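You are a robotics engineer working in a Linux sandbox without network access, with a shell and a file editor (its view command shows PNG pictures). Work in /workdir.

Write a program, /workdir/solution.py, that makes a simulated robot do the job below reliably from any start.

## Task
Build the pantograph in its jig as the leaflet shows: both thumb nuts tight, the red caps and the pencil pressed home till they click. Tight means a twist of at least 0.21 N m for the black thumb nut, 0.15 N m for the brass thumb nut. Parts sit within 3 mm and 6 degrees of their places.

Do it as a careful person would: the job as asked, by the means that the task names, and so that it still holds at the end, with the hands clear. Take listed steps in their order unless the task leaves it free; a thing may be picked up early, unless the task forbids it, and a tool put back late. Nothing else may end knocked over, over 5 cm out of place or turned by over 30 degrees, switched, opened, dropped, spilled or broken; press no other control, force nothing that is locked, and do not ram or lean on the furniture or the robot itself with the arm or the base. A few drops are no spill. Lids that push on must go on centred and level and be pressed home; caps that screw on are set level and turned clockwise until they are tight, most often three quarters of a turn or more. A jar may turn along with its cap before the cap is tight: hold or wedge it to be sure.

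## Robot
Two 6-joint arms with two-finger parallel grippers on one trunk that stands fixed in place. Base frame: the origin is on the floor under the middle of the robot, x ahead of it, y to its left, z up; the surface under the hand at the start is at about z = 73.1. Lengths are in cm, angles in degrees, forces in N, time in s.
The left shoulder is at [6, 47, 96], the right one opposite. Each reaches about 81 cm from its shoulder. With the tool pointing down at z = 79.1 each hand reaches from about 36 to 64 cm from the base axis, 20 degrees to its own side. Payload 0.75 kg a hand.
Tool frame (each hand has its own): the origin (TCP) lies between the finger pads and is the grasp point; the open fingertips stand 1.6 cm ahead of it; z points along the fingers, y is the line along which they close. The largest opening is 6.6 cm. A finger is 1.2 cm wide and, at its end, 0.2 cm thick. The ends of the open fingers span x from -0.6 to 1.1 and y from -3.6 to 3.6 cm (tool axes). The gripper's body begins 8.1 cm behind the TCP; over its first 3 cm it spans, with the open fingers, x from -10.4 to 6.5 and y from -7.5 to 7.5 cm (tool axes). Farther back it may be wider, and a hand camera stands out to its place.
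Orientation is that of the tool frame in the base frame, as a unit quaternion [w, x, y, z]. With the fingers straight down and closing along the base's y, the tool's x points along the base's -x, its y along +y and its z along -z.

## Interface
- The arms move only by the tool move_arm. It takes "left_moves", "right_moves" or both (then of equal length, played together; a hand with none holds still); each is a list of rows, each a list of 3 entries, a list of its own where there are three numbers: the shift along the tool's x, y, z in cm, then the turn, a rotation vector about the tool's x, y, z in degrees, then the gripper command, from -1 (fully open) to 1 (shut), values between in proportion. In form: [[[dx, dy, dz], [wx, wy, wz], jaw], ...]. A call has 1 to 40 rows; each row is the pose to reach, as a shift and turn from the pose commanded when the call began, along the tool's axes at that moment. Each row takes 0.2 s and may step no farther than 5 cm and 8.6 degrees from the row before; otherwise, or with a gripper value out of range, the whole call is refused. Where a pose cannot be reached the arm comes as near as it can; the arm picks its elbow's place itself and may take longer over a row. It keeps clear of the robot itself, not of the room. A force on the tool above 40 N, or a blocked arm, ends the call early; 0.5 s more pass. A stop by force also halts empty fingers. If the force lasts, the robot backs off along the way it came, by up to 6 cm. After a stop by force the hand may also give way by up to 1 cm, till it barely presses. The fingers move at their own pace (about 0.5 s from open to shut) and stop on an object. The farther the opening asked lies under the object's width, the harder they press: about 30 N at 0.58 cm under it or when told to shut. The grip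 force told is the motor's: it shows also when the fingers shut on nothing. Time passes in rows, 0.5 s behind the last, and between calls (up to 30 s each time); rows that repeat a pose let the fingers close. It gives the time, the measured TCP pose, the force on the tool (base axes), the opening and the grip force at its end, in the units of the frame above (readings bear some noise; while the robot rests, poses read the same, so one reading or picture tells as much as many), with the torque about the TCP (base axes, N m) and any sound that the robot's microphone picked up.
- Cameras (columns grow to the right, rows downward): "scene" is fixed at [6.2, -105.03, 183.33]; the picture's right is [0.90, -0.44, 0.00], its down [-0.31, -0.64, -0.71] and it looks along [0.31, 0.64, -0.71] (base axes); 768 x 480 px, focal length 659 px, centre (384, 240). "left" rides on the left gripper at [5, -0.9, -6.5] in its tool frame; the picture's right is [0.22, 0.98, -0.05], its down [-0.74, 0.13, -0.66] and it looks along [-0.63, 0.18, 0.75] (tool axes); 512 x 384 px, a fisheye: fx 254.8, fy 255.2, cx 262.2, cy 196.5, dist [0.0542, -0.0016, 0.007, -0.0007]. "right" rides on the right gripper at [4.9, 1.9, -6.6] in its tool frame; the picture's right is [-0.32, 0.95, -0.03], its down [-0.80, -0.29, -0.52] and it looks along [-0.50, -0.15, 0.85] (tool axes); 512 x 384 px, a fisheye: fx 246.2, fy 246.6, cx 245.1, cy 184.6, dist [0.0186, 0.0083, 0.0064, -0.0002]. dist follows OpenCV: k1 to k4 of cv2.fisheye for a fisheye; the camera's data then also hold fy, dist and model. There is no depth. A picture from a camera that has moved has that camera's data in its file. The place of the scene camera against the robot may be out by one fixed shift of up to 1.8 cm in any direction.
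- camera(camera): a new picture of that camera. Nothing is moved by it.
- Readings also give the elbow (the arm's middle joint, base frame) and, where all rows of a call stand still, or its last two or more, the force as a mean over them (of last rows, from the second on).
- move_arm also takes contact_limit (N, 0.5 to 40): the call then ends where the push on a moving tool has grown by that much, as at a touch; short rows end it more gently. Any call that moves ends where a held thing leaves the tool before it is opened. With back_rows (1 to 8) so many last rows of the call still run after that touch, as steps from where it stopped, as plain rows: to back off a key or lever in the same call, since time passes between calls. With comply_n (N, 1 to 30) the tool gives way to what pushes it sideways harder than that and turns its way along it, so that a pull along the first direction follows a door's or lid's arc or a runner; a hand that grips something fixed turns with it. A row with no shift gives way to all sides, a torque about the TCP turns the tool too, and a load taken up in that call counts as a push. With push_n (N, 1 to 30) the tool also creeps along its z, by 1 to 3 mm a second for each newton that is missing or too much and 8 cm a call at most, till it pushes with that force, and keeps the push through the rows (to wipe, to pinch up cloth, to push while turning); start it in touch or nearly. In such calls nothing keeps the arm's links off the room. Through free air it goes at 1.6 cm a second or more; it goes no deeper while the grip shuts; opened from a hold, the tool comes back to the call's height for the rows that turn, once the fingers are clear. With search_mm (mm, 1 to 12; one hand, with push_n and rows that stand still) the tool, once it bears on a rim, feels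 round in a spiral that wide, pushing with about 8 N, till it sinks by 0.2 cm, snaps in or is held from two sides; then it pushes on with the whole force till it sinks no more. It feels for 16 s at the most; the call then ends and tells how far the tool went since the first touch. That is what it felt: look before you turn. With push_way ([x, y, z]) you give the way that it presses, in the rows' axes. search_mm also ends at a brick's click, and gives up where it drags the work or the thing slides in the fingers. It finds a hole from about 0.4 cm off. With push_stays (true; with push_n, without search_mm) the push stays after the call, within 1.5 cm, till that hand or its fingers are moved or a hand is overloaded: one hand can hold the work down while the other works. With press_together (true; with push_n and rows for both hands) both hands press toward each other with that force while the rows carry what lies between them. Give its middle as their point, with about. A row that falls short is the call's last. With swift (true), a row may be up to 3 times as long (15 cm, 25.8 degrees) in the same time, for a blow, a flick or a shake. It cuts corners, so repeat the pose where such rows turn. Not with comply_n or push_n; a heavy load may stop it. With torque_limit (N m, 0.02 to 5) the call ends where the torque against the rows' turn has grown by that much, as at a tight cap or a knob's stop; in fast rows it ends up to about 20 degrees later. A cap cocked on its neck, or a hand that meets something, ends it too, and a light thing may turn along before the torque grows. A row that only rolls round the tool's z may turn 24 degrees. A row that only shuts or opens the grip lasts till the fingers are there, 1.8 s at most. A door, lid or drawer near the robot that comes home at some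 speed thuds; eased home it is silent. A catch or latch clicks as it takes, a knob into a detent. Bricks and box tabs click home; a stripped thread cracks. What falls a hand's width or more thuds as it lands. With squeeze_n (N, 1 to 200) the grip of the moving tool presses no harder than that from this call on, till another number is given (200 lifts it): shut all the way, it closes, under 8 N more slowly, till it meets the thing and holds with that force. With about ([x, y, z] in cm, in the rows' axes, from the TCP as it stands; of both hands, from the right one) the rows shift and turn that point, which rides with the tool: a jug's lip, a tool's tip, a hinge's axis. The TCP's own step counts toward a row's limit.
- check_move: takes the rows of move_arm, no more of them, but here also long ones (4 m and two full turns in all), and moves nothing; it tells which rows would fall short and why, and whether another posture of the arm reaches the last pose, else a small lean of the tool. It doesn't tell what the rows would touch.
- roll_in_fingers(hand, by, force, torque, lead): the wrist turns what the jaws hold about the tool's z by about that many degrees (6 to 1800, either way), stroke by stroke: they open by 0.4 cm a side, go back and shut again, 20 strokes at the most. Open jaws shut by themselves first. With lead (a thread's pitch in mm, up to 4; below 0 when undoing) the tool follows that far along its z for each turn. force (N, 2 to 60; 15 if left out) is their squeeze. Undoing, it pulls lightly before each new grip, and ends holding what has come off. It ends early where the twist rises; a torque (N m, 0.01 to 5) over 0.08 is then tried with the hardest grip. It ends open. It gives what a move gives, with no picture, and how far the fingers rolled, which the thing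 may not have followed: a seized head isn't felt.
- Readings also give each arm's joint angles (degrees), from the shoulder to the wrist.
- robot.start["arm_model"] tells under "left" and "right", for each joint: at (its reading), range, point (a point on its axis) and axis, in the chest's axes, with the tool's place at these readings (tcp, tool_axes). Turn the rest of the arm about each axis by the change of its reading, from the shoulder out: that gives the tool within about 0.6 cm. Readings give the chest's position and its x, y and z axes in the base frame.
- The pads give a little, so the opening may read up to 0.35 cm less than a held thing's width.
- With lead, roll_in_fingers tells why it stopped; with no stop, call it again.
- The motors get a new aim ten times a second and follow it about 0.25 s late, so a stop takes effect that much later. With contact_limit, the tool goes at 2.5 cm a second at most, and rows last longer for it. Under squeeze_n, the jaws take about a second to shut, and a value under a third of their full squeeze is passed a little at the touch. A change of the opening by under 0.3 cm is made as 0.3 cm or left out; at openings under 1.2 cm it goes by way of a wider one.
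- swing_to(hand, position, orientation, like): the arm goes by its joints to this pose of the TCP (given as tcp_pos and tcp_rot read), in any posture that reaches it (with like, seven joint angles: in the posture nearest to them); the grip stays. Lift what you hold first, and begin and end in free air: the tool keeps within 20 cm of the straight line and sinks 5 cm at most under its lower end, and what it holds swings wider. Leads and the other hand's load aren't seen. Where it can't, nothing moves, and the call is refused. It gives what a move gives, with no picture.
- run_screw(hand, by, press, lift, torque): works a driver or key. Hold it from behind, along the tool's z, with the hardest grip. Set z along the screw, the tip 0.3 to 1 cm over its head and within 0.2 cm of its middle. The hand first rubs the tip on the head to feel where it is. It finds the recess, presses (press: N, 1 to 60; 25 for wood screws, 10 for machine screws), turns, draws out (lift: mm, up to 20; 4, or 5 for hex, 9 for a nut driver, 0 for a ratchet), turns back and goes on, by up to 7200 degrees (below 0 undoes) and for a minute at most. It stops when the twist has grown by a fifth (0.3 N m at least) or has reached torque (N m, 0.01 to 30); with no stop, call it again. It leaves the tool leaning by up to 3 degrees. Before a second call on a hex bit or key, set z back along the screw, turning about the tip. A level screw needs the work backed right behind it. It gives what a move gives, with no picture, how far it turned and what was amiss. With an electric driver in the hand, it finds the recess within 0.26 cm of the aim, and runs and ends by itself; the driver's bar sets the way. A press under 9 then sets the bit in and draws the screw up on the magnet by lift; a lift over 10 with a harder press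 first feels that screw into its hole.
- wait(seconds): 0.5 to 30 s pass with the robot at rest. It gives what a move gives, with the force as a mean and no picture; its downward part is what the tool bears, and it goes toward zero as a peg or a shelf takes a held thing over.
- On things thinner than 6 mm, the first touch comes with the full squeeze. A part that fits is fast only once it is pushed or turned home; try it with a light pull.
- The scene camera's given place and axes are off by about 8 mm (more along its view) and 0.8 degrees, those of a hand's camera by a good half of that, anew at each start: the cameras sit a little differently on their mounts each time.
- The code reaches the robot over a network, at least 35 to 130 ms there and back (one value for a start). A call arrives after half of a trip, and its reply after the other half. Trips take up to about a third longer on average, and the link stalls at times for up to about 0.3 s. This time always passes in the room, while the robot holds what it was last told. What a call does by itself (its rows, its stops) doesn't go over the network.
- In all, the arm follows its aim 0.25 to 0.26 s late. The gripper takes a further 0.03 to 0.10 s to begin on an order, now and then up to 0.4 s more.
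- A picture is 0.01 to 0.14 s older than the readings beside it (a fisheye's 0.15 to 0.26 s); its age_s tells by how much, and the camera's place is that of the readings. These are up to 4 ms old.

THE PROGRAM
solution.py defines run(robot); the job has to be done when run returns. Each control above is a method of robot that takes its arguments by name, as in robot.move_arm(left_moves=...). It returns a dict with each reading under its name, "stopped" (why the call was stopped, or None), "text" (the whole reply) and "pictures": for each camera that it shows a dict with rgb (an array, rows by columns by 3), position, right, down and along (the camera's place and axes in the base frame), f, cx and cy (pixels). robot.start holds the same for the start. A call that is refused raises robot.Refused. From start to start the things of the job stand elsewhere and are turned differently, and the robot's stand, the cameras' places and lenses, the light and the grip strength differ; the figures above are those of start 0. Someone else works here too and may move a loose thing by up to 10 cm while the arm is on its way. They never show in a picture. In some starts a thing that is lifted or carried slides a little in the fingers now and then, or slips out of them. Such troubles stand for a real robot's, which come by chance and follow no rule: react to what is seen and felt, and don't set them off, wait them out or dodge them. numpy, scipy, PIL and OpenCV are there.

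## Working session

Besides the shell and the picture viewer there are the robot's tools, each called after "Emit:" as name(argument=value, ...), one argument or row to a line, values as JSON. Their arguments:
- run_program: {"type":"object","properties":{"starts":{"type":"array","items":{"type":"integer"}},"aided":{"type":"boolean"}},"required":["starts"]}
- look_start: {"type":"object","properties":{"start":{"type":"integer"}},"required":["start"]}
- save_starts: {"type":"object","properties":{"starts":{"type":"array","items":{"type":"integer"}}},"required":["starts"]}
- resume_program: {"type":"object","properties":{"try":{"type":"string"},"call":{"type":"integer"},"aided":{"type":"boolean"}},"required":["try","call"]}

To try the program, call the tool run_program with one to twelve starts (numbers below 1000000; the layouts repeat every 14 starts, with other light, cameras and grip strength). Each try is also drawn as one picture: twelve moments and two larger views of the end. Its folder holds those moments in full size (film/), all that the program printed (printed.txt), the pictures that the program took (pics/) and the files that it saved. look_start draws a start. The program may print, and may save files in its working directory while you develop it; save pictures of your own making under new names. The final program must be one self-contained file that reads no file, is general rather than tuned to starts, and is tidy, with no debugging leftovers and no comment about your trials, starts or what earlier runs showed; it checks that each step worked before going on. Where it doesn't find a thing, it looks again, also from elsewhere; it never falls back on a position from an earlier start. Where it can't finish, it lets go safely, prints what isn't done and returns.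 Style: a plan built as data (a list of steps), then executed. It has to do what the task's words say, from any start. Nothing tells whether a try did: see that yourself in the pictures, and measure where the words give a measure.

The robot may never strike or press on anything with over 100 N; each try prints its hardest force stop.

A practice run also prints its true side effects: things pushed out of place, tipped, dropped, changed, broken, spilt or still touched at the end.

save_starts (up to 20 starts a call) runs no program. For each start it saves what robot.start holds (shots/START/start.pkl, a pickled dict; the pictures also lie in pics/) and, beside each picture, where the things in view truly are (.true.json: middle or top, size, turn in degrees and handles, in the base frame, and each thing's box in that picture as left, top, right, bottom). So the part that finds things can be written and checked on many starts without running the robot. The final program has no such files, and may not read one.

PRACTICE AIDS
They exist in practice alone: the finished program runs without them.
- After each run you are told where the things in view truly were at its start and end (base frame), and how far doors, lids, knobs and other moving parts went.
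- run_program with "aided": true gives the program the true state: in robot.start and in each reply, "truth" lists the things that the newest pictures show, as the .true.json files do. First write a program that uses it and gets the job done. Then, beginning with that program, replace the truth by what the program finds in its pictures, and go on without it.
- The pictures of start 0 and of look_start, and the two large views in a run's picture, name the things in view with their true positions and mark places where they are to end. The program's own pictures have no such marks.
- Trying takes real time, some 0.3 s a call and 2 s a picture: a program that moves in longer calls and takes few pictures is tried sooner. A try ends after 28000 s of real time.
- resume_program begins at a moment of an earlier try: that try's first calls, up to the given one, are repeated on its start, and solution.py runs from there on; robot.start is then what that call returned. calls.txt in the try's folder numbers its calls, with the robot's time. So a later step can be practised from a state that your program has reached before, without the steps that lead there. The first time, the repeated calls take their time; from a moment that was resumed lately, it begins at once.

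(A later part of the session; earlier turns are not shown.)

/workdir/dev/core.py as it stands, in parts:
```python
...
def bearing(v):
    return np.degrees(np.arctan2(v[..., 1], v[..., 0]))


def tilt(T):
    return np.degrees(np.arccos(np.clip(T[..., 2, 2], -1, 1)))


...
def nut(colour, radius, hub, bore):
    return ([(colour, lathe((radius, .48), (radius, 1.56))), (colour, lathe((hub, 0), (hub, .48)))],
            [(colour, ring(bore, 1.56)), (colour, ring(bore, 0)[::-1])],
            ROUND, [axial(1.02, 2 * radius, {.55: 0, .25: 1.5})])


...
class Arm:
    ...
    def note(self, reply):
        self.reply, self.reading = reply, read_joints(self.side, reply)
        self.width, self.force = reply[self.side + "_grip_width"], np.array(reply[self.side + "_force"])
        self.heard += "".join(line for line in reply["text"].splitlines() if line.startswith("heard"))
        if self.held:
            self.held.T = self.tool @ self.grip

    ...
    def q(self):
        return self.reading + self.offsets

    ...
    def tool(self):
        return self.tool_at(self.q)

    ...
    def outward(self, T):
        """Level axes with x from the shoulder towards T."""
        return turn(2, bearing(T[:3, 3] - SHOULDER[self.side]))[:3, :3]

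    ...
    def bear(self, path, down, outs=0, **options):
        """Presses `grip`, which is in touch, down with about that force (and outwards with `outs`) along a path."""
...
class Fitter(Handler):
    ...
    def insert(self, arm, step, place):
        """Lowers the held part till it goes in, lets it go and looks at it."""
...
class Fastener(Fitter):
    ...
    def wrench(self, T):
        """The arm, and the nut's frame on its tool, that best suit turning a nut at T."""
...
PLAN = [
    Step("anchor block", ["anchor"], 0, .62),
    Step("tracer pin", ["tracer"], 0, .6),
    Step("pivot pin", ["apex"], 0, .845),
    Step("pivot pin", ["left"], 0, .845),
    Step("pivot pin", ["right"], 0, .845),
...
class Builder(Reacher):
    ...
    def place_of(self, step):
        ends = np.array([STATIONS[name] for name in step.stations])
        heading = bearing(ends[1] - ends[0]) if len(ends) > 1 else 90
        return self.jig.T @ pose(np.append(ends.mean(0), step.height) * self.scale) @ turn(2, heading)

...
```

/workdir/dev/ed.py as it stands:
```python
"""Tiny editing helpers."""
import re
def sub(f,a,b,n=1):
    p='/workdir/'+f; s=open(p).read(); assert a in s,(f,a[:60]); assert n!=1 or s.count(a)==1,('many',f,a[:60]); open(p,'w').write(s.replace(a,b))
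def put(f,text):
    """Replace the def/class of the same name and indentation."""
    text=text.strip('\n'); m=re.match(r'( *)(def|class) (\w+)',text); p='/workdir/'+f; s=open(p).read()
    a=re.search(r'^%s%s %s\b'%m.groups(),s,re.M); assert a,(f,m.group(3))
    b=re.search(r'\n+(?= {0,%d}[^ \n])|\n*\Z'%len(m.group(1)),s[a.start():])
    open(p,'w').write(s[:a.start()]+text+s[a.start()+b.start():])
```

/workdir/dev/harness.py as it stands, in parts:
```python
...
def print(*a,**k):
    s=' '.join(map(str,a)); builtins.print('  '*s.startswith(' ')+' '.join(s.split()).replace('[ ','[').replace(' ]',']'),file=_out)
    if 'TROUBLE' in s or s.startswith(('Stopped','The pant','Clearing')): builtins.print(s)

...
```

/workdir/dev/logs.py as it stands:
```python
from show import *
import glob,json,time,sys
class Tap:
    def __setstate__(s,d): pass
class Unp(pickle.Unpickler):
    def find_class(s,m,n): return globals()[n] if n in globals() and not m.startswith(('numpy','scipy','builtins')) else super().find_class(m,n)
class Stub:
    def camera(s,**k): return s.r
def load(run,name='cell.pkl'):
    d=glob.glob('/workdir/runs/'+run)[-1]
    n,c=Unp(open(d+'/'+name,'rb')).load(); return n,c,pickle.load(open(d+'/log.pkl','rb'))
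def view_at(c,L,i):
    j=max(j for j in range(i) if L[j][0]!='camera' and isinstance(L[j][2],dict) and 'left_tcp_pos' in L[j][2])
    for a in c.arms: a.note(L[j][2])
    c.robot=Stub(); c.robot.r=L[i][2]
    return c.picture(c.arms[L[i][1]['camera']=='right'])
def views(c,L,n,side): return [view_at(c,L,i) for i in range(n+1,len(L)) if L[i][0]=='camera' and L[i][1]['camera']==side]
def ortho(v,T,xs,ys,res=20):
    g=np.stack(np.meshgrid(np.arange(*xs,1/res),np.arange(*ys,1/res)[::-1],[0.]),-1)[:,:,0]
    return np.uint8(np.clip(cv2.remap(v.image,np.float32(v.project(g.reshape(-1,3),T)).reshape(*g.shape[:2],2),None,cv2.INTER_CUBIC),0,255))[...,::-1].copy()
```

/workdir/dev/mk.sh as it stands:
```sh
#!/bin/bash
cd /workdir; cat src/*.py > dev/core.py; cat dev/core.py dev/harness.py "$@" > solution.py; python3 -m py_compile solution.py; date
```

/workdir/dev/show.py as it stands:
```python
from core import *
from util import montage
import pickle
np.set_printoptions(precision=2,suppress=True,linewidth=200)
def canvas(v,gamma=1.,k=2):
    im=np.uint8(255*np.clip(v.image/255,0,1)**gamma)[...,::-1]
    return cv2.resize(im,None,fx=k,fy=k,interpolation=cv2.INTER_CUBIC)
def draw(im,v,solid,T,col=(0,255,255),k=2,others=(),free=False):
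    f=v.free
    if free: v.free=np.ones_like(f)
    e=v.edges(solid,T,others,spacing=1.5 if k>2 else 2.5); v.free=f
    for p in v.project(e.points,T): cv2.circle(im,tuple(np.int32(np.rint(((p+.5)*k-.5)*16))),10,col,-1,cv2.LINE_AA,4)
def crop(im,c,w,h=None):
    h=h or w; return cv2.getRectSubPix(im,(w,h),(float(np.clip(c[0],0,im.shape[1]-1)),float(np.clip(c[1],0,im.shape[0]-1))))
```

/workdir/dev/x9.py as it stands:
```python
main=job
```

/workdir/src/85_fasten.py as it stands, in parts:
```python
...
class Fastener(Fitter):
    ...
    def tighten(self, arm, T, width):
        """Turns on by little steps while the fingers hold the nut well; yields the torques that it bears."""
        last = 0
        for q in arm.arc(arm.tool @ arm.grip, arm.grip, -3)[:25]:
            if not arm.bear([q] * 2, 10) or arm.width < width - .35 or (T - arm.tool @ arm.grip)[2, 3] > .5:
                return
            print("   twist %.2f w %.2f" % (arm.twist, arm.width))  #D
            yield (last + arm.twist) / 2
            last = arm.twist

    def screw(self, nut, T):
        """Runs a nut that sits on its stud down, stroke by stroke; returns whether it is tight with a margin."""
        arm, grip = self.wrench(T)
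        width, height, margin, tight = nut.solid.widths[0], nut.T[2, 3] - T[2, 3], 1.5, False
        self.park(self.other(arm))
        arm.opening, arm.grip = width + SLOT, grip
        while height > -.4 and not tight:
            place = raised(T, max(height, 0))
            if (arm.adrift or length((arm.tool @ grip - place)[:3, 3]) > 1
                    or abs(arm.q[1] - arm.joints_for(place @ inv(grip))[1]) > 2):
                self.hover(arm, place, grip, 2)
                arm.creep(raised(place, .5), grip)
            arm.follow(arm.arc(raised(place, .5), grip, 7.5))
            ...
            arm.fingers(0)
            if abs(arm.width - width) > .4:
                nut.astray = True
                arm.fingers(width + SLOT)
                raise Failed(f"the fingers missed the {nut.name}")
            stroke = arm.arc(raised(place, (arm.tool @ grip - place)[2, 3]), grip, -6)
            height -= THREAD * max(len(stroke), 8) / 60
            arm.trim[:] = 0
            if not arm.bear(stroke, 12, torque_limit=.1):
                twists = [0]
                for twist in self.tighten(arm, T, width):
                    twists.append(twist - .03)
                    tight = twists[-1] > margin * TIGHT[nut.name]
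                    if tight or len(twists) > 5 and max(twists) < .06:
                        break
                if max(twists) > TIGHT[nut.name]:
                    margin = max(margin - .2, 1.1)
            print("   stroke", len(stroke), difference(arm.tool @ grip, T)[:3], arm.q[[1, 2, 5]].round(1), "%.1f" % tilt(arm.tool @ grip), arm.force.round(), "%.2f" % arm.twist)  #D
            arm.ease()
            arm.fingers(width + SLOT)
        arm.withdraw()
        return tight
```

```bash
cd /workdir && grep -v "stroke\|twist\|lower" runs/060_start2/trace.txt | cut -c1-150 | sed -n '10,62p'
```

```text
  picked right w 1.78/1.86 m 0.87 lean 20 [0.28 -0. 0.26] [0.04 -0. 0.4]
  grip [0. -0.01 -0.02 0.08 0.13 0.09] m 0.80 [36.4 61.2 41.2 2.5 61.3 -7.1] 0
  settled [-0.27 0.15 0.13] [0. 3.1 0.2] [-9. 1. -1.]
  pecked [-0.19 0.07 -0.07] [0. 2.5 0.1] [1. 1. 2.]
  pecked [-0.03 0.02 -0.19] [0.2 1.9 0.1] [10. -0. 1.]
  settled [-0.15 -0.04 0.42] [-0. 2.7 0.1] [7. 0. 1.]
  pecked [0.08 0.02 0.31] [0.1 1.9 0.] [11. -0. 0.]
  pecked [0.14 -0.04 -0.08] [0. 1.1 -0.1] [17. -0. 4.]
  settled [-0.12 0.06 0.17] [0.1 2. -0.1] [13. -1. 0.]
  pecked [-0.02 -0. 0.05] [-0.1 1.6 0.1] [12. -0. 1.]
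  pecked [-0. 0.06 -0.25] [-0. 1.3 0.1] [11. 0. 0.]
  seated True 0.81 307 [0.03 0. 0.02 -0.16 0.1 0.03]
455 red cap ['apex']
  picked right w 1.44/1.55 m 0.78 lean 54 [0.06 -0.07 0.66] [0.08 -0.13 0.98]
  [105] move_arm: None ['right hand out of reach, approached as far as the arm can: row 11 (row 11: joint 6 at its end (1 is at the shoulder); short b
  [106] move_arm: None ['right hand out of reach, approached as far as the arm can: row 9 (row 9: joint 6 at its end (1 is at the shoulder); short by 
  picked left w 1.47/1.55 m 0.72 lean 70 [0.07 -0.09 1.02] [0.1 -0.15 1.02]
  over 0.70 0.59 [-0.07 0.05 1.02] [0.01 0.21 -0.39] [0.5 -1. 0.3] [-17. -1. 5.]
  over 0.58 0.57 [-0.07 0.04 1.03] [-0.02 0.04 -0.51] [0.3 1.1 0.5] [-2. -1. -0.]
  drop [-37. 70. 47. 6. -8. -7.] [-0.02 -0.02 2.19] [-0.2 0.3 0.1] [0. -1. -0.]
  seated True 0.75 84 [-0.03 0.02 0.02 0.28 -2.06 -0.88]
  picked right w 0.59/0.69 m 0.67 lean 65 [0.39 0.4 7.16] [0.26 0.44 7.14]
  prod [37.3 65.7 39.6 2.8 10.1 -2.3] [-0.14 0.03 0.16 -0.44 -2.5 0.72] 0.67 0.75
  landed [0.01 -0.01 0.01] [-0. -4.7 0.1] [17. 1. -2.]
  F5 0.0 [-0.05 -0.05 -0.02] [9. 3. 4.]
  F10 0.8 [-0.2 0.09 -0.15] [-10. -0. 13.]
  F14 3.8 [-0.19 -0.01 -0.15] [7. 1. 14.]
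  F18 6.5 [-0.22 0.03 -0.22] [10. 1. 17.]
  F22 9.8 [-0.45 0.05 -0.78] [1. 1. 21.]
  seated True 0.79 83 [-0.03 -0. 0.12 -0.74 -0.96 0.03]
  TROUBLE ['apex'] the red cap does not sit as it should
  seated True 0.76 118 [-0.05 0.06 0.01 -0.36 -1.85 0.95]
  picked left w 1.12/1.25 m 0.68 lean 70 [-0.36 0. 4.51] [-0.31 -0. 4.52]
  prod [-37.1 67.9 40. -0. 6.6 0.5] [0.05 -0.03 0.24 -0.04 -0.86 0.09] 0.57 0.82
  landed [-0. -0.02 -0.01] [0.3 1.8 -0.2] [15. -1. 0.]
  F5 0.0 [-0.07 0.03 -0.01] [2. 1. 8.]
  [198] move_arm: None ['heard: snap']
  F10 1.1 [-0.15 0.06 -0.1] [1. -0. 12.]
  seated True 0.82 77 [-0.06 -0.01 0.05 -0.22 -0.65 -0.96]
577 red cap ['left']
  picked right w 1.47/1.55 m 0.86 lean 0 [0.09 0. 0.35] [-0. -0. 0.33]
  picked left w 1.47/1.55 m 0.82 lean 20 [-0.16 -0.07 0.31] [-0.18 -0.08 0.37]
  grip [-0.07 -0.04 0.04 0.35 -2.53 -0.24] m 0.70 [-37.3 57.5 48.9 2. 54. -0.9] 0
  settled [-0.07 -0.02 0.3] [0.1 -0.9 0.1] [7. 0. -2.]
  pecked [-0.06 -0.03 0.09] [0. -1.2 0.1] [11. 0. 0.]
  pecked [0.15 -0.02 -0.1] [0.1 -2.3 -0.] [15. 1. 5.]
  settled [-0.06 -0.05 0.39] [0.1 -1. 0.] [-7. -0. -1.]
  pecked [-0.1 -0.09 0.04] [-0.2 -1.3 0.] [8. -0. 1.]
  pecked [0.28 -0.05 -0.02] [-0. -2.6 -0.2] [13. -1. 4.]
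  settled [-0.13 -0.03 0.33] [0.1 -0.9 0.1] [-0. 1. -1.]
  pecked [-0.07 -0.02 0.31] [0. -1.2 0.1] [7. 0. -0.]
  pecked [-0.18 -0.06 -0.47] [-0.1 -1.8 0.1] [12. -0. -1.]
  seated True 0.78 71 [-0.06 0.03 -0. -0.7 -1.11 -1.45]
```

```bash
cd /workdir && sed -n '/brass thumb nut \[/,$p' runs/060_start2/trace.txt | cut -c1-130 | awk '/stroke/{n++; if(n%4!=1) next} /twist/{m++; if(m>25) next} {print}' | head -90
```

```text
670 brass thumb nut ['tracer']
  picked right w 2.34/2.40 m 0.82 lean 14 [0.21 0.06 0.51] [0.13 0.04 0.46]
  grip [-0.02 -0. 0.01 -0.1 -0.65 0.1] m 0.74 [48.5 59.3 44.3 -0.1 63.3 -0.1] 0
  settled [-0.08 0. 0.79] [-0.1 0.3 0.1] [-11. -1. -2.]
  pecked [-0.01 0.02 0.09] [0.1 -0.5 -0.2] [10. 1. 2.]
  pecked [0.05 -0.02 -0.12] [-0. -0.9 -0.1] [11. 0. -1.]
  seated True 0.76 141 [0.06 0.02 -0.09 0.01 -0.77 -2.49]
  stroke 12 [-0.13 -0.09 0.48] [57.6 51.2 43.1] 3.7 [8. 14. 14.] -0.01
  stroke 9 [-0.18 -0.12 -0.1] [57. 53.6 34.] 3.5 [7. 12. 13.] -0.03
  stroke 8 [-0.1 -0.13 0.23] [56.5 53.6 26.6] 3.0 [5. 8. 13.] -0.02
  stroke 11 [-0.1 -0.09 0.05] [57.7 51.8 37.4] 3.3 [7. 11. 14.] 0.01
  stroke 10 [-0.1 -0.1 0.25] [57.1 52.5 34.4] 3.2 [1. 3. 13.] 0.01
  stroke 9 [-0.11 -0.11 -0.01] [56.8 53.8 31.9] 3.6 [2. 4. 11.] -0.03
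  stroke 11 [-0.16 -0.12 -0.14] [58.3 50.8 36.9] 2.6 [4. 6. 11.] 0.04
  stroke 10 [-0.1 -0.09 -0.1] [57.2 53.2 33.9] 3.6 [6. 11. 14.] -0.03
  [546] move_arm: stopped in row 9 (right hand): the torque grew by the amount asked; the commanded pose is now the measured one [
  twist 0.12 w 2.34
  stroke 12 [-0.74 -0.25 -0.97] [59.6 49.8 41.9] 2.0 [-2. 0. 9.] 0.18
  [568] move_arm: stopped in row 6 (right hand): the torque grew by the amount asked; the commanded pose is now the measured one [
  twist 0.27 w 2.31
  twist 0.17 w 2.34
  twist 0.18 w 2.34
  twist 0.16 w 2.34
  twist 0.06 w 2.34
  twist 0.09 w 2.31
  twist 0.03 w 2.27
  twist 0.11 w 2.27
  twist 0.15 w 2.27
  [587] move_arm: stopped in row 6 (right hand): the torque grew by the amount asked; the commanded pose is now the measured one [
  [597] move_arm: stopped in row 10 (right hand): the torque grew by the amount asked; the commanded pose is now the measured one 
  stroke 12 [-0.55 -0.23 -1.19] [59.3 51. 42.7] 2.9 [8. 11. 8.] 0.14
  [615] move_arm: stopped in row 9 (right hand): the torque grew by the amount asked; the commanded pose is now the measured one [
  [637] move_arm: stopped in row 5 (right hand): the torque grew by the amount asked; the commanded pose is now the measured one [
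  [647] move_arm: stopped in row 9 (right hand): the torque grew by the amount asked; the commanded pose is now the measured one [
  stroke 12 [-0.44 -0.41 -0.94] [59.5 49.1 10.1] 1.3 [12. 14. 9.] 0.20
  [659] move_arm: stopped in row 4 (right hand): the torque grew by the amount asked; the commanded pose is now the measured one [
  twist 0.17 w 2.31
  twist 0.21 w 2.34
  twist 0.18 w 2.34
  [673] move_arm: stopped in row 4 (right hand): the torque grew by the amount asked; the commanded pose is now the measured one [
  [683] move_arm: stopped in row 8 (right hand): the torque grew by the amount asked; the commanded pose is now the measured one [
  [698] move_arm: stopped in row 5 (right hand): the torque grew by the amount asked; the commanded pose is now the measured one [
  stroke 12 [-0.14 -0.26 -0.7] [59. 50. -14.7] 0.2 [12. 12. 11.] 0.13
  [710] move_arm: stopped in row 6 (right hand): the torque grew by the amount asked; the commanded pose is now the measured one [
  [722] move_arm: stopped in row 10 (right hand): the torque grew by the amount asked; the commanded pose is now the measured one 
  [743] move_arm: stopped in row 8 (right hand): the torque grew by the amount asked; the commanded pose is now the measured one [
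  stroke 12 [-0.36 -0.39 -0.87] [59.2 49.8 1.9] 1.0 [10. 11. 11.] 0.19
  [764] move_arm: stopped in row 9 (right hand): the torque grew by the amount asked; the commanded pose is now the measured one [
  [776] move_arm: stopped in row 10 (right hand): the torque grew by the amount asked; the commanded pose is now the measured one 
  [786] move_arm: stopped in row 9 (right hand): the torque grew by the amount asked; the commanded pose is now the measured one [
  stroke 12 [-0.49 -0.43 -1.12] [59.6 49.5 15.3] 1.1 [-6. -6. 5.] 0.39
  [798] move_arm: stopped in row 10 (right hand): the torque grew by the amount asked; the commanded pose is now the measured one 
  [809] move_arm: stopped in row 7 (right hand): the torque grew by the amount asked; the commanded pose is now the measured one [
  seated True 0.79 157 [0.08 -0.01 0.08 0.53 -0.28 1.24]
  TROUBLE ['tracer'] the brass thumb nut does not sit as it should
  seated True 0.80 234 [0.06 -0.03 -0.59 0.14 -0.21 0.43]
  [830] move_arm: stopped in row 8 (right hand): the torque grew by the amount asked; the commanded pose is now the measured one [
  stroke 12 [-0.57 -0.26 -1.27] [59.3 51.1 42.8] 2.9 [7. 13. 13.] 0.20
  [849] move_arm: stopped in row 9 (right hand): the torque grew by the amount asked; the commanded pose is now the measured one [
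  [859] move_arm: stopped in row 12 (right hand): the torque grew by the amount asked; the commanded pose is now the measured one 
  [874] move_arm: stopped in row 9 (right hand): the torque grew by the amount asked; the commanded pose is now the measured one [
  [884] move_arm: stopped in row 10 (right hand): the torque grew by the amount asked; the commanded pose is now the measured one 
  stroke 12 [-0.62 -0.56 -1.16] [59.7 49.2 11.] 1.9 [-10. -10. 7.] 0.14
  [894] move_arm: stopped in row 12 (right hand): the torque grew by the amount asked; the commanded pose is now the measured one 
  [905] move_arm: stopped in row 7 (right hand): the torque grew by the amount asked; the commanded pose is now the measured one [
  [924] move_arm: stopped in row 8 (right hand): the torque grew by the amount asked; the commanded pose is now the measured one [
  stroke 12 [-0.37 -0.38 -1.06] [59.3 49.9 7.8] 0.9 [0. 2. 5.] 0.25
  [945] move_arm: stopped in row 8 (right hand): the torque grew by the amount asked; the commanded pose is now the measured one [
  [955] move_arm: stopped in row 6 (right hand): the torque grew by the amount asked; the commanded pose is now the measured one [
  stroke 12 [-0.78 -0.22 -1.34] [59.6 50.6 43.2] 2.4 [-4. -0. 12.] 0.12
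  [975] move_arm: stopped in row 1 (right hand): the held thing left the tool; the commanded pose is now the measured one []
  [985] move_arm: stopped in row 10 (right hand): the torque grew by the amount asked; the commanded pose is now the measured one 
  [996] move_arm: stopped in row 8 (right hand): the torque grew by the amount asked; the commanded pose is now the measured one [
  [1008] move_arm: stopped in row 6 (right hand): the torque grew by the amount asked; the commanded pose is now the measured one 
  stroke 12 [-0.29 -0.44 -0.79] [58.9 50.3 -6.2] 0.7 [9. 10. 10.] 0.18
  [1019] move_arm: stopped in row 9 (right hand): the torque grew by the amount asked; the commanded pose is now the measured one 
  [1029] move_arm: stopped in row 7 (right hand): the torque grew by the amount asked; the commanded pose is now the measured one 
  [1043] move_arm: stopped in row 9 (right hand): the torque grew by the amount asked; the commanded pose is now the measured one 
  stroke 12 [-0.71 -0.19 -1.34] [59.8 50.2 43.1] 2.4 [4. 10. 14.] 0.07
  [1061] move_arm: stopped in row 6 (right hand): the torque grew by the amount asked; the commanded pose is now the measured one 
  [1071] move_arm: stopped in row 7 (right hand): the torque grew by the amount asked; the commanded pose is now the measured one 
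  seated True 0.77 160 [0.05 0.02 0.07 0.19 -0.27 0.39]
  TROUBLE ['tracer'] the brass thumb nut does not sit as it should
  seated True 0.79 241 [0.04 0.02 -0.59 0.31 -0.2 -0.36]
  [1095] move_arm: stopped in row 13 (right hand): the torque grew by the amount asked; the commanded pose is now the measured one
  [1105] move_arm: stopped in row 7 (right hand): the torque grew by the amount asked; the commanded pose is now the measured one 
  stroke 12 [-0.36 -0.47 -1.06] [58.9 50.9 -4.] 0.6 [8. 8. 10.] 0.02
  [1116] move_arm: stopped in row 13 (right hand): the held thing left the tool; the commanded pose is now the measured one []
  [1127] move_arm: stopped in row 7 (right hand): the torque grew by the amount asked; the commanded pose is now the measured one 
  stroke 12 [-0.82 -0.25 -1.36] [59.8 50.1 42.3] 1.8 [-0. 3. 10.] 0.09
```

```bash
cd /workdir && f(){ sed -n '/brass thumb nut \[/,/black thumb nut \[/p' $1/trace.txt | grep "stroke\|twist" | head -${2:-60} | sed 's/\[//g;s/\]//g' | awk '/stroke/{printf "%s ",$5; q=$6" "$7} /twist/{printf "<%s> ",$2} END{print " | " q}'; }; for r in runs/060_start2 runs/042_start43 runs/056_start2 runs/056_start33 runs/039_start4[2568] runs/039_start5[0234]; do echo $r; f $r; done
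```

```text
runs/060_start2
0.48 0.51 0.55 0.4 -0.1 0.39 -0.05 -0. 0.23 -0.08 -0. 0.25 0.05 -0.04 0.24 -0.04 0.25 0.05 -0.14 0.03 -0.01 -0.31 -0.09 -0.05 -0.14 -0.05 -0.15 -0.03 -0.1 -0.31 -0.21 <0.12> 0.02 -0.97 <0.27> <0.17> <0.18> <0.16> <0.06> <0.09> <0.03> <0.11> <0.15> -0.51 -0.61 -0.98 -1.19 -0.72 -1.27 -0.54 -0.94 <0.17> <0.21> <0.18> -0.54 -0.6 -1.07 -0.7 -0.79 -1.07  | 59.1 50.5
runs/042_start43
0.19 0.48 0.41 0.53 0.42 0.27 0.39 0.33 0.39 0.13 0.47 0.04 0.06 -0.02 0.43 0.11 0.2 -0.04 0.17 0.15 0.25 -0.02 0.15 0.05 0.06 -0.12 -0.08 -0.28 -0.1 -0.29 <0.07> <0.12> <0.16> <0.20> <0.17> <0.22> <0.25> <0.29> 0.01  | 56.9 51.9
runs/056_start2
<0.04> <-0.00> 0.43 0.36 0.31 0.2 0.41 0.51 0.4 0.24 <0.02> <0.00> <0.02> <0.02> <-0.03> 0.31 0.27 0.21 0. 0.31 0.22 0.28 -0.13 0.21 0.08 0.22 0.04 0.04 0.07 0.18 -0.09 -0.05 0.04 -0.03 0.09 -0.26 -0.13 0.04 -1.87 <0.17> <0.16> <0.16> <-0.03> <0.06> <0.15> <0.16> <0.16> <0.21> <0.22> <-0.09> <-0.01> <0.10> <0.16> -0.6 -2.41 -1.93 -2.34 -2.1 -2.04  | 59.1 52.
runs/056_start33
-0.01 0.39 -0.26 -0.09 0.07 -0.12 -0.17 0.09 0.08 -0.35 -0.43 0.01 -0.28 -0.34 -0.3 -0.35 0.03 0.1 0.03 -0.3 -0.73 -0.92 <0.04> -0.37 -0. <0.03> <-0.03> -0. -0.35 -0.42 <0.05> <0.06> <0.04> <0.02> <0.14> -0.4 -1.17 <0.21> <0.31> -0.06  | 58.4 48.3
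runs/039_start42
0.75 <0.> 0.73 0.52 0.35 0.35 <0.> 0.17 <0.> 0.29 0.01 <0.> -0.09  | 48.6 66.2
runs/039_start45
0.72 0.27 0.54 0.31 -0.18 0.11 0.25 <0.> 0.1  | 62.2 41.2
runs/039_start46
0.86 0.48 0.28 0.19 -0.25 0.16 <0.> 0.1  | 50.7 62.2
runs/039_start48
<0.> 0.94 0.61 0.5 0.3 0.19 0.21 -0.1 -0.24 <0.> -0.07  | 63. 39.5
runs/039_start50
0.34 0.29 0.27 -0.36 -0.09 <0.> 0.12  | 64.5 35.3
runs/039_start52
0.53 0.43 0.35 0.21 0.15 <0.> 0.07  | 56.7 51.
runs/039_start53
0.62 0.69 0.74 0.19 0.27 0.07 <0.> -0.21  | 60.1 45.2
runs/039_start54
<0.> 0.5 0.57 0.3 <0.> 0.65 <0.> 0.54 0.16 0.1 <0.> -0.  | 52.7 57.5
```

```bash
cd /workdir && cat > tmp/t53.py <<'E'
import sys; sys.path.insert(0,'/workdir/dev')
from logs import *
np.set_printoptions(precision=2,suppress=True,linewidth=200)
run=sys.argv[1]; import os
n,c,L=load(run,os.path.basename(sorted(glob.glob('/workdir/runs/'+run+'/cell_*'))[-1]))
T=c.place_of(PLAN[12]); a,grip=c.wrench(T); a.held=None; print('lean',180-tilt(grip))
for i in range(int(sys.argv[2]),int(sys.argv[3])):
    nm,k,r=L[i]
    if nm=='camera': continue
    a.note(r); d=(a.tool@grip-T)[:3,3]@a.outward(T)
    print(i,nm[:4],len(k.get(a.side+'_moves',[])),d,'hd %.0f tilt %.1f w %.2f gf %.0f tw %.2f'%(bearing((a.tool@grip)[:3,0]),tilt(a.tool@grip),a.width,r[a.side+'_grasp_force'],a.twist),(a.force@a.outward(T)).round(),'q1 %.1f'%a.q[1],(r['stopped'] or '')[8:18])
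E
python3 tmp/t53.py 060_start2 534 580
```

```text
lean 15.0
534 move 2 [-0.21  0.12 -0.29] hd 72 tilt 3.0 w 3.67 gf 0 tw -0.01 [11.  1. -2.] q1 56.9 
535 move 6 [0.09 0.03 0.83] hd 117 tilt 3.2 w 3.67 gf 0 tw 0.01 [11. -0. -1.] q1 56.8 
536 move 2 [ 0.11 -0.02  0.28] hd 117 tilt 4.1 w 3.67 gf 0 tw 0.03 [ 9. -0. -0.] q1 56.8 
537 move 1 [ 0.04 -0.01  0.11] hd 117 tilt 4.1 w 3.67 gf 0 tw 0.03 [13. -0. -1.] q1 56.8 
538 move 2 [ 0.   -0.01  0.06] hd 117 tilt 4.1 w 2.34 gf 33 tw 0.09 [ 0. -0.  0.] q1 56.8 
539 move 8 [-0.19  0.04 -0.21] hd 69 tilt 3.4 w 2.27 gf 33 tw -0.04 [7. 1. 9.] q1 56.9 
540 move 2 [-0.19  0.06 -0.16] hd 69 tilt 3.3 w 2.27 gf 34 tw 0.05 [-11.  -1.  -0.] q1 56.8 
541 move 2 [-0.17 -0.   -0.17] hd 69 tilt 3.4 w 3.67 gf 0 tw -0.03 [ 2. -0. -2.] q1 56.9 
542 move 7 [-0.12  0.02  0.55] hd 122 tilt 3.8 w 3.67 gf 0 tw 0.03 [12.  0. -1.] q1 56.7 
543 move 2 [-0.11  0.07 -0.13] hd 123 tilt 5.3 w 3.67 gf 0 tw -0.01 [14. -1. -2.] q1 56.7 
544 move 1 [-0.09  0.01  0.06] hd 122 tilt 5.1 w 3.67 gf 0 tw -0.01 [-8.  1. -3.] q1 56.8 
545 move 2 [ 0.01 -0.    0.23] hd 122 tilt 5.3 w 2.31 gf 33 tw 0.00 [5. 1. 1.] q1 56.7 
546 move 9 [-0.23  0.05  0.02] hd 72 tilt 3.1 w 2.34 gf 33 tw -0.06 [4. 0. 4.] q1 56.5 in row 9 (
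547 move 2 [-0.21  0.05  0.02] hd 70 tilt 3.7 w 2.34 gf 33 tw 0.12 [13.  2.  3.] q1 56.3 
548 move 2 [-0.25  0.02  0.02] hd 70 tilt 3.6 w 3.74 gf 0 tw -0.06 [4. 0. 1.] q1 56.3 
549 move 4 [0.37 0.12 6.41] hd 70 tilt 5.9 w 3.74 gf 0 tw 0.00 [-3.  0. -4.] q1 50.5 
550 swin 0 [0.35 0.17 6.62] hd 70 tilt 5.7 w 3.74 gf 0 tw -0.01 [-11.  -1.  -2.] q1 50.5 
551 move 9 [-0.09  0.1   1.86] hd 92 tilt 1.7 w 3.74 gf 0 tw -0.00 [-3. -0.  2.] q1 58.9 
552 move 5 [-0.01  0.08  0.63] hd 92 tilt 0.6 w 3.74 gf 0 tw -0.02 [14.  1. -2.] q1 58.9 
553 move 5 [-0.27  0.06  0.4 ] hd 130 tilt 2.6 w 3.74 gf 0 tw 0.05 [5. 0. 0.] q1 58.9 
554 move 2 [0.09 0.05 0.31] hd 130 tilt 4.4 w 3.74 gf 0 tw 0.02 [13. -1. -1.] q1 58.8 
555 move 1 [0.11 0.04 0.31] hd 130 tilt 4.5 w 3.74 gf 0 tw 0.05 [11. -0.  0.] q1 58.8 
556 move 1 [-0.09  0.01 -0.1 ] hd 130 tilt 4.3 w 3.74 gf 0 tw 0.04 [13. -0. -2.] q1 58.9 
557 move 1 [-0.14  0.03 -0.05] hd 130 tilt 4.2 w 3.74 gf 0 tw -0.01 [ 4.  0. -2.] q1 58.8 
558 move 1 [ 0.01  0.   -0.  ] hd 130 tilt 4.6 w 3.74 gf 0 tw -0.00 [-1.  0. -2.] q1 58.8 
559 move 2 [0.06 0.04 0.05] hd 130 tilt 4.7 w 2.34 gf 33 tw 0.02 [-11.   2.  -0.] q1 58.8 
560 move 13 [-0.68  0.39 -0.97] hd 59 tilt 2.0 w 2.17 gf 33 tw 0.18 [-1.  1.  9.] q1 59.6 
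561 move 2 [-0.69  0.4  -0.97] hd 59 tilt 2.0 w 2.17 gf 33 tw 0.05 [15.  3.  2.] q1 59.5 
562 move 2 [-0.67  0.45 -1.  ] hd 59 tilt 2.0 w 3.67 gf 0 tw 0.03 [15.  1. -2.] q1 59.5 
563 move 13 [0.16 0.08 2.16] hd 92 tilt 1.2 w 3.67 gf 0 tw -0.01 [4. 1. 3.] q1 58.8 
564 move 6 [-0.08  0.06  0.38] hd 92 tilt 0.6 w 3.67 gf 0 tw -0.03 [15.  1. -1.] q1 58.9 
565 move 5 [-0.15  0.02  0.47] hd 130 tilt 2.8 w 3.67 gf 0 tw 0.05 [12. -1. -0.] q1 58.8 
566 move 2 [ 0.02 -0.05  0.14] hd 130 tilt 4.4 w 3.67 gf 0 tw 0.00 [10. -1. -1.] q1 58.8 
567 move 2 [ 0.01 -0.08  0.14] hd 130 tilt 4.4 w 2.34 gf 33 tw 0.06 [ 3.  1. -0.] q1 58.8 
568 move 12 [-0.32 -0.11 -0.32] hd 109 tilt 0.2 w 2.31 gf 33 tw -0.02 [-3. -1. -0.] q1 59.0 in row 6 (
569 move 2 [-0.35 -0.09 -0.38] hd 107 tilt 0.3 w 2.31 gf 33 tw 0.27 [20.  0.  5.] q1 58.8 
570 move 2 [-0.43 -0.09 -0.41] hd 104 tilt 0.6 w 2.34 gf 33 tw 0.17 [-1.  1.  3.] q1 58.8 
571 move 2 [-0.45 -0.07 -0.42] hd 101 tilt 0.7 w 2.34 gf 33 tw 0.18 [13.  0.  4.] q1 58.8 
572 move 2 [-0.46 -0.06 -0.44] hd 98 tilt 0.8 w 2.34 gf 33 tw 0.16 [-3. -0.  4.] q1 58.8 
573 move 2 [-0.53 -0.04 -0.43] hd 95 tilt 1.1 w 2.34 gf 33 tw 0.06 [-6.  0.  7.] q1 58.8 
574 move 2 [-0.52 -0.01 -0.47] hd 92 tilt 1.0 w 2.31 gf 33 tw 0.09 [15.  0.  7.] q1 58.8 
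575 move 2 [-0.58  0.03 -0.49] hd 89 tilt 1.2 w 2.27 gf 33 tw 0.03 [ 1. -0.  2.] q1 58.8 
576 move 2 [-0.56  0.04 -0.47] hd 86 tilt 1.0 w 2.27 gf 33 tw 0.11 [-2. -0.  1.] q1 58.8 
577 move 2 [-0.57  0.04 -0.5 ] hd 83 tilt 1.0 w 2.27 gf 33 tw 0.15 [9. 0. 2.] q1 58.8 
578 move 2 [-0.55  0.07 -0.51] hd 80 tilt 0.7 w 2.27 gf 34 tw 0.23 [7. 1. 3.] q1 58.9 
579 move 2 [-0.74  0.07 -0.73] hd 79 tilt 1.1 w 3.67 gf 0 tw 0.01 [8. 1. 2.] q1 58.9 
```

```bash
cd /workdir && cat > tmp/e.py <<'E'
import sys,re; sys.path.insert(0,'/workdir/dev')
from ed import *
f='src/85_fasten.py'
sub(f,'''        width, height, margin, tight = nut.solid.widths[0], nut.T[2, 3] - T[2, 3], 1.5, False
''','''        width, height, margin, snug, tight = nut.solid.widths[0], nut.T[2, 3] - T[2, 3], 1.5, False, False
''')
sub(f,'''            if not arm.bear(stroke, 12, torque_limit=.1):
''','''            snug = snug or not arm.bear(stroke, 12, 2, torque_limit=.1)
            if snug:
''')
sub(f,'''                    if tight or len(twists) > 5 and max(twists) < .06:
''','''                    snug = len(twists) < 8 or max(twists) > .06
                    if tight or not snug:
''')
sub(f,'max(margin - .2, 1.1)','max(margin - .17, 1)')
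sub(f,'arm.bear([q] * 2, 10)','arm.bear([q] * 2, 9, 2)')
E
python3 tmp/e.py; dev/mk.sh dev/x9.py
```

```text
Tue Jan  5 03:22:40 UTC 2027
```

Emit:
run_program(
  starts=[2,5,16,19,30,33],
  aided=true,
)

```text
start 2: the program ran to its end; ended at 2491 s after 1470 calls; force stops 0; side effects: none; picture: runs/061_start2/film.png
truly, at the start (base frame, cm): anchor block middle [72.4, -33.1, 74.6], turned -126.0 degrees; tracer pin middle [64.0, -43.3, 74.8], turned 71.0 degrees; pivot pin middle [58.9, -31.7, 74.9], turned 148.0 degrees; pivot pin middle [56.5, -32.9, 74.9], turned 11.0 degrees; pivot pin middle [54.4, -37.7, 74.9], turned -144.0 degrees; anchor bar middle [37.9, 40.2, 74.3], turned 179.0 degrees; pencil bar middle [39.0, 33.6, 75.0], turned -171.0 degrees; short bar middle [34.3, 28.6, 74.3], turned 15.0 degrees; short bar middle [36.4, 24.0, 74.3], turned -161.0 degrees; black thumb nut middle [69.0, -41.1, 73.9], turned -176.0 degrees; brass thumb nut middle [66.1, -38.1, 73.9], turned -10.0 degrees; pivot cap middle [62.3, -32.7, 73.8], turned -97.0 degrees; pivot cap middle [58.9, -35.9, 73.8], turned -167.0 degrees; pivot cap middle [57.3, -41.3, 73.8], turned -101.0 degrees; green pencil middle [70.0, -45.6, 77.7], turned 159.0 degrees; parts board middle [64.3, -37.1, 75.0], turned -111.0 degrees
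truly, at the end (base frame, cm): anchor block middle [44.0, 17.9, 75.4], turned -81.0 degrees; tracer pin middle [46.7, 1.4, 76.2], turned 99.0 degrees; pivot pin middle [58.2, -5.2, 75.5], turned -111.0 degrees; anchor bar middle [55.4, 11.4, 75.5], turned -30.0 degrees; pencil bar middle [58.2, -5.1, 76.7], turned -131.0 degrees; short bar middle [51.1, 6.5, 76.4], turned -130.0 degrees; short bar middle [52.5, -1.9, 75.8], turned -31.0 degrees; black thumb nut middle [43.9, 17.9, 76.9], turned -121.0 degrees; brass thumb nut middle [46.8, 1.4, 77.8], turned -21.0 degrees; pivot cap middle [67.0, 4.9, 76.7], turned -48.0 degrees; pivot cap middle [55.5, 11.5, 77.0], turned -99.0 degrees; pivot cap middle [58.3, -5.2, 77.0], turned -64.0 degrees; green pencil middle [31.0, -2.6, 73.2], turned 149.0 degrees; parts board middle [40.9, 33.7, 73.3], turned -72.0 degrees
   TROUBLE ['apex'] the fingers missed the pivot pin
   TROUBLE ['anchor'] the black thumb nut does not sit as it should
   TROUBLE ['anchor'] the black thumb nut does not sit as it should
   TROUBLE ['anchor'] the black thumb nut does not sit as it should
   TROUBLE ['anchor'] the black thumb nut does not sit as it should
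   TROUBLE ['anchor'] the black thumb nut does not sit as it should
   TROUBLE ['anchor'] the black thumb nut does not sit as it should
   TROUBLE ['anchor'] the black thumb nut does not sit as it should
   TROUBLE ['anchor'] the black thumb nut does not sit as it should
Stopped: the black thumb nut does not sit as it should

start 5: the program ran to its end; ended at 1370 s after 640 calls; force stops 0; side effects: none; picture: runs/061_start5/film.png
truly, at the start (base frame, cm): anchor block middle [63.4, -32.1, 74.6], turned 23.0 degrees; tracer pin middle [57.6, -41.7, 74.9], turned 0.0 degrees; pivot pin middle [46.9, -28.0, 74.9], turned -27.0 degrees; pivot pin middle [48.9, -34.7, 74.9], turned 133.0 degrees; pivot pin middle [48.4, -40.5, 74.9], turned -147.0 degrees; anchor bar middle [46.7, 41.0, 74.2], turned 21.0 degrees; pencil bar middle [46.4, 36.6, 74.9], turned -160.0 degrees; short bar middle [42.2, 28.9, 74.2], turned -160.0 degrees; short bar middle [43.3, 23.6, 74.2], turned -149.0 degrees; black thumb nut middle [63.5, -38.7, 73.9], turned -85.0 degrees; brass thumb nut middle [56.6, -38.3, 73.9], turned 110.0 degrees; pivot cap middle [51.4, -27.9, 73.8], turned 17.0 degrees; pivot cap middle [52.8, -33.6, 73.8], turned -42.0 degrees; pivot cap middle [52.9, -42.0, 73.8], turned 163.0 degrees; green pencil middle [64.2, -42.1, 77.8], turned 177.0 degrees; parts board middle [56.0, -35.6, 75.0], turned -93.0 degrees
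truly, at the end (base frame, cm): anchor block middle [45.3, 16.3, 74.9], turned 93.0 degrees; tracer pin middle [46.1, -1.2, 75.2], turned 3.0 degrees; pivot pin middle [57.0, -9.5, 75.2], turned -128.0 degrees; anchor bar middle [56.3, 7.9, 76.0], turned -38.0 degrees; pencil bar middle [57.0, -9.6, 76.5], turned -138.0 degrees; short bar middle [51.2, 3.2, 76.3], turned 41.0 degrees; short bar middle [51.5, -5.4, 75.2], turned 143.0 degrees; black thumb nut middle [63.6, -38.7, 73.9], turned -85.0 degrees; brass thumb nut middle [46.1, -1.2, 77.2], turned 35.0 degrees; pivot cap middle [67.1, -0.4, 76.8], turned -28.0 degrees; pivot cap middle [56.4, 7.7, 77.6], turned 76.0 degrees; pivot cap middle [57.0, -9.6, 76.8], turned -163.0 degrees; green pencil middle [31.5, -1.6, 73.2], turned 150.0 degrees; parts board middle [49.1, 33.5, 73.2], turned -76.0 degrees; parts board middle [55.8, -35.5, 75.0], turned -93.0 degrees
   TROUBLE ['tracer'] the brass thumb nut does not sit as it should
   TROUBLE ['tracer'] the brass thumb nut does not sit as it should
   TROUBLE ['tracer'] the brass thumb nut does not sit as it should
   TROUBLE ['tracer'] the brass thumb nut does not sit as it should
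   TROUBLE ['tracer'] the brass thumb nut does not sit as it should
   TROUBLE ['tracer'] the brass thumb nut does not sit as it should
   TROUBLE ['tracer'] the brass thumb nut does not sit as it should
   TROUBLE ['tracer'] the brass thumb nut does not sit as it should
Stopped: the brass thumb nut does not sit as it should

start 16: the program ran to its end; ended at 1353 s after 604 calls; force stops 0; side effects: none; picture: runs/061_start16/film.png
truly, at the start (base frame, cm): anchor block middle [72.4, -33.2, 74.6], turned -126.0 degrees; tracer pin middle [64.0, -43.3, 74.8], turned 71.0 degrees; pivot pin middle [58.9, -31.7, 74.9], turned 148.0 degrees; pivot pin middle [56.5, -32.9, 74.9], turned 11.0 degrees; pivot pin middle [54.3, -37.8, 74.9], turned -144.0 degrees; anchor bar middle [37.9, 40.2, 74.3], turned 179.0 degrees; pencil bar middle [39.0, 33.6, 75.0], turned -171.0 degrees; short bar middle [34.3, 28.6, 74.3], turned 15.0 degrees; short bar middle [36.5, 24.0, 74.3], turned -161.0 degrees; black thumb nut middle [69.0, -41.1, 73.9], turned -176.0 degrees; brass thumb nut middle [66.0, -38.1, 73.9], turned -10.0 degrees; pivot cap middle [62.3, -32.7, 73.8], turned -97.0 degrees; pivot cap middle [58.9, -36.0, 73.8], turned -167.0 degrees; pivot cap middle [57.2, -41.3, 73.8], turned -101.0 degrees; green pencil middle [70.0, -45.6, 77.7], turned 159.0 degrees; large compass middle [44.5, -100.1, 74.5], turned -64.0 degrees
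truly, at the end (base frame, cm): anchor block middle [46.4, 17.2, 74.9], turned -87.0 degrees; tracer pin middle [47.2, 0.1, 75.1], turned 93.0 degrees; pivot pin middle [67.5, 1.0, 75.1], turned -118.0 degrees; pivot pin middle [56.9, 9.1, 75.1], turned 53.0 degrees; pivot pin middle [57.7, -8.0, 75.1], turned -117.0 degrees; anchor bar middle [56.9, 9.1, 75.1], turned -37.0 degrees; pencil bar middle [57.8, -7.9, 76.4], turned -137.0 degrees; short bar middle [52.1, 4.5, 75.7], turned -138.0 degrees; short bar middle [52.4, -3.9, 75.1], turned 143.0 degrees; black thumb nut middle [69.2, -41.1, 73.9], turned -176.0 degrees; brass thumb nut middle [66.3, -38.1, 73.9], turned -9.0 degrees; pivot cap middle [59.1, -36.0, 73.8], turned -167.0 degrees; pivot cap middle [57.5, -41.3, 73.8], turned -100.0 degrees; green pencil middle [32.3, 1.1, 73.2], turned -145.0 degrees; parts board middle [41.0, 33.7, 73.3], turned -72.0 degrees
   TROUBLE ['apex'] the red cap is not where it was
   TROUBLE ['apex'] the red cap does not sit as it should
   TROUBLE ['apex'] no grasp takes the red cap to its place
   TROUBLE ['apex'] no grasp takes the red cap to its place
   TROUBLE ['apex'] no grasp takes the red cap to its place
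   TROUBLE ['apex'] no grasp takes the red cap to its place
   TROUBLE ['apex'] the red cap does not sit as it should
   TROUBLE ['apex'] no grasp takes the red cap to its place
Stopped: no grasp takes the red cap to its place

start 19: the program ran to its end; ended at 2194 s after 1111 calls; force stops 0; side effects: none; picture: runs/061_start19/film.png
truly, at the start (base frame, cm): anchor block middle [63.4, -32.1, 74.6], turned 23.0 degrees; tracer pin middle [57.6, -41.7, 74.9], turned 0.0 degrees; pivot pin middle [46.9, -28.0, 74.9], turned -27.0 degrees; pivot pin middle [48.9, -34.7, 74.9], turned 133.0 degrees; pivot pin middle [48.4, -40.5, 74.9], turned -147.0 degrees; anchor bar middle [46.7, 41.0, 74.2], turned 21.0 degrees; pencil bar middle [46.4, 36.6, 74.9], turned -160.0 degrees; short bar middle [42.2, 28.9, 74.2], turned -160.0 degrees; short bar middle [43.3, 23.6, 74.2], turned -149.0 degrees; black thumb nut middle [63.5, -38.7, 73.9], turned -85.0 degrees; brass thumb nut middle [56.6, -38.3, 73.9], turned 110.0 degrees; pivot cap middle [51.4, -27.9, 73.8], turned 17.0 degrees; pivot cap middle [52.8, -33.6, 73.8], turned -42.0 degrees; pivot cap middle [52.9, -42.0, 73.8], turned 163.0 degrees; green pencil middle [64.2, -42.1, 77.8], turned 177.0 degrees; parts board middle [56.0, -35.6, 75.0], turned -93.0 degrees
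truly, at the end (base frame, cm): anchor block middle [45.3, 16.4, 74.9], turned 92.0 degrees; tracer pin middle [46.1, -1.2, 75.2], turned 1.0 degrees; anchor bar middle [56.1, 8.0, 75.1], turned -38.0 degrees; pencil bar middle [56.9, -9.6, 76.5], turned -137.0 degrees; short bar middle [51.2, 3.4, 75.7], turned 43.0 degrees; short bar middle [51.6, -5.3, 75.1], turned 142.0 degrees; black thumb nut middle [45.3, 16.4, 76.2], turned -58.0 degrees; brass thumb nut middle [46.1, -1.2, 76.8], turned 167.0 degrees; pivot cap middle [67.0, -0.3, 76.8], turned -16.0 degrees; pivot cap middle [56.2, 8.0, 76.8], turned 75.0 degrees; pivot cap middle [56.9, -9.5, 76.8], turned -179.0 degrees; green pencil middle [46.9, -18.8, 77.8], turned -173.0 degrees; parts board middle [49.1, 33.5, 73.2], turned -76.0 degrees; parts board middle [55.8, -35.6, 75.0], turned -94.0 degrees
   TROUBLE ['anchor', 'apex'] the anchor bar slipped from the fingers
   TROUBLE ['apex'] the red cap does not come to hang over its pin
   TROUBLE ['apex'] the red cap does not sit as it should
The pantograph is built.

start 30: the program ran to its end; ended at 1559 s after 678 calls; force stops 0; side effects: none; picture: runs/061_start30/film.png
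truly, at the start (base frame, cm): anchor block middle [72.4, -33.1, 74.6], turned -126.0 degrees; tracer pin middle [64.0, -43.3, 74.8], turned 71.0 degrees; pivot pin middle [58.9, -31.7, 74.9], turned 148.0 degrees; pivot pin middle [56.5, -32.9, 74.9], turned 11.0 degrees; pivot pin middle [54.4, -37.7, 74.9], turned -144.0 degrees; anchor bar middle [37.9, 40.2, 74.3], turned 179.0 degrees; pencil bar middle [39.0, 33.6, 75.0], turned -171.0 degrees; short bar middle [34.3, 28.6, 74.3], turned 15.0 degrees; short bar middle [36.4, 24.0, 74.3], turned -161.0 degrees; black thumb nut middle [69.0, -41.1, 73.9], turned -176.0 degrees; brass thumb nut middle [66.1, -38.1, 73.9], turned -10.0 degrees; pivot cap middle [62.3, -32.7, 73.8], turned -97.0 degrees; pivot cap middle [58.9, -35.9, 73.8], turned -167.0 degrees; pivot cap middle [57.3, -41.3, 73.8], turned -101.0 degrees; green pencil middle [70.0, -45.6, 77.7], turned 159.0 degrees; parts board middle [64.3, -37.1, 75.0], turned -111.0 degrees
truly, at the end (base frame, cm): anchor block middle [46.4, 17.2, 74.9], turned -87.0 degrees; tracer pin middle [47.2, 0.1, 75.1], turned 93.0 degrees; pivot pin middle [56.9, 9.1, 75.1], turned 78.0 degrees; anchor bar middle [56.9, 9.1, 75.1], turned -37.0 degrees; pencil bar middle [57.8, -7.8, 76.4], turned -137.0 degrees; short bar middle [52.1, 4.6, 75.7], turned -137.0 degrees; short bar middle [52.5, -3.9, 75.1], turned -37.0 degrees; black thumb nut middle [68.8, -41.1, 73.9], turned -177.0 degrees; brass thumb nut middle [65.9, -38.1, 73.9], turned -10.0 degrees; pivot cap middle [66.0, -2.3, 74.2], turned 24.0 degrees; pivot cap middle [58.8, -35.9, 73.8], turned -168.0 degrees; pivot cap middle [57.1, -41.2, 73.8], turned -101.0 degrees; green pencil middle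 [69.8, -45.5, 77.7], turned 159.0 degrees; parts board middle [40.9, 33.7, 73.3], turned -72.0 degrees
   TROUBLE ['apex'] the fingers missed the pivot pin
   TROUBLE ['apex', 'pencil'] the pencil bar slipped from the fingers
   TROUBLE ['apex'] the red cap does not sit as it should
   TROUBLE ['apex'] the red cap is nowhere to be seen
   TROUBLE ['apex'] the red cap is nowhere to be seen
   TROUBLE ['apex'] the red cap is nowhere to be seen
   TROUBLE ['apex'] the red cap is nowhere to be seen
   TROUBLE ['apex'] the red cap is nowhere to be seen
   TROUBLE ['apex'] no grasp takes the red cap to its place
   TROUBLE ['apex'] the red cap is nowhere to be seen
Stopped: the red cap is nowhere to be seen

start 33: the program ran to its end; ended at 2273 s after 1107 calls; force stops 0; side effects: none; picture: runs/061_start33/film.png
truly, at the start (base frame, cm): anchor block middle [63.3, -32.1, 74.6], turned 23.0 degrees; tracer pin middle [57.6, -41.7, 74.9], turned 0.0 degrees; pivot pin middle [46.9, -28.0, 74.9], turned -27.0 degrees; pivot pin middle [48.9, -34.7, 74.9], turned 133.0 degrees; pivot pin middle [48.4, -40.5, 74.9], turned -147.0 degrees; anchor bar middle [46.7, 41.0, 74.2], turned 21.0 degrees; pencil bar middle [46.4, 36.6, 74.9], turned -160.0 degrees; short bar middle [42.2, 28.9, 74.2], turned -160.0 degrees; short bar middle [43.3, 23.6, 74.2], turned -149.0 degrees; black thumb nut middle [63.5, -38.7, 73.9], turned -85.0 degrees; brass thumb nut middle [56.6, -38.3, 73.9], turned 110.0 degrees; pivot cap middle [51.4, -27.9, 73.8], turned 17.0 degrees; pivot cap middle [52.8, -33.6, 73.8], turned -42.0 degrees; pivot cap middle [52.8, -42.0, 73.8], turned 163.0 degrees; green pencil middle [64.2, -42.1, 77.8], turned 177.0 degrees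; parts board middle [56.0, -35.6, 75.0], turned -93.0 degrees
truly, at the end (base frame, cm): anchor block middle [45.3, 16.4, 74.9], turned 92.0 degrees; tracer pin middle [46.1, -1.1, 75.2], turned 2.0 degrees; anchor bar middle [56.2, 8.0, 75.1], turned -37.0 degrees; pencil bar middle [56.9, -9.3, 76.5], turned -138.0 degrees; short bar middle [51.0, 3.5, 75.7], turned 42.0 degrees; short bar middle [51.5, -5.3, 75.1], turned 143.0 degrees; black thumb nut middle [45.3, 16.4, 76.2], turned -68.0 degrees; brass thumb nut middle [46.1, -1.1, 76.8], turned 172.0 degrees; pivot cap middle [67.0, -0.2, 76.8], turned 2.0 degrees; pivot cap middle [56.1, 8.0, 76.8], turned 71.0 degrees; pivot cap middle [56.9, -9.4, 76.8], turned -170.0 degrees; green pencil middle [46.8, -18.5, 77.8], turned 96.0 degrees; parts board middle [49.1, 33.5, 73.2], turned -76.0 degrees; parts board middle [56.1, -35.6, 75.0], turned -93.0 degrees
   TROUBLE ['apex'] the red cap does not sit as it should
   TROUBLE ['apex'] the red cap does not sit as it should
The pantograph is built.
```

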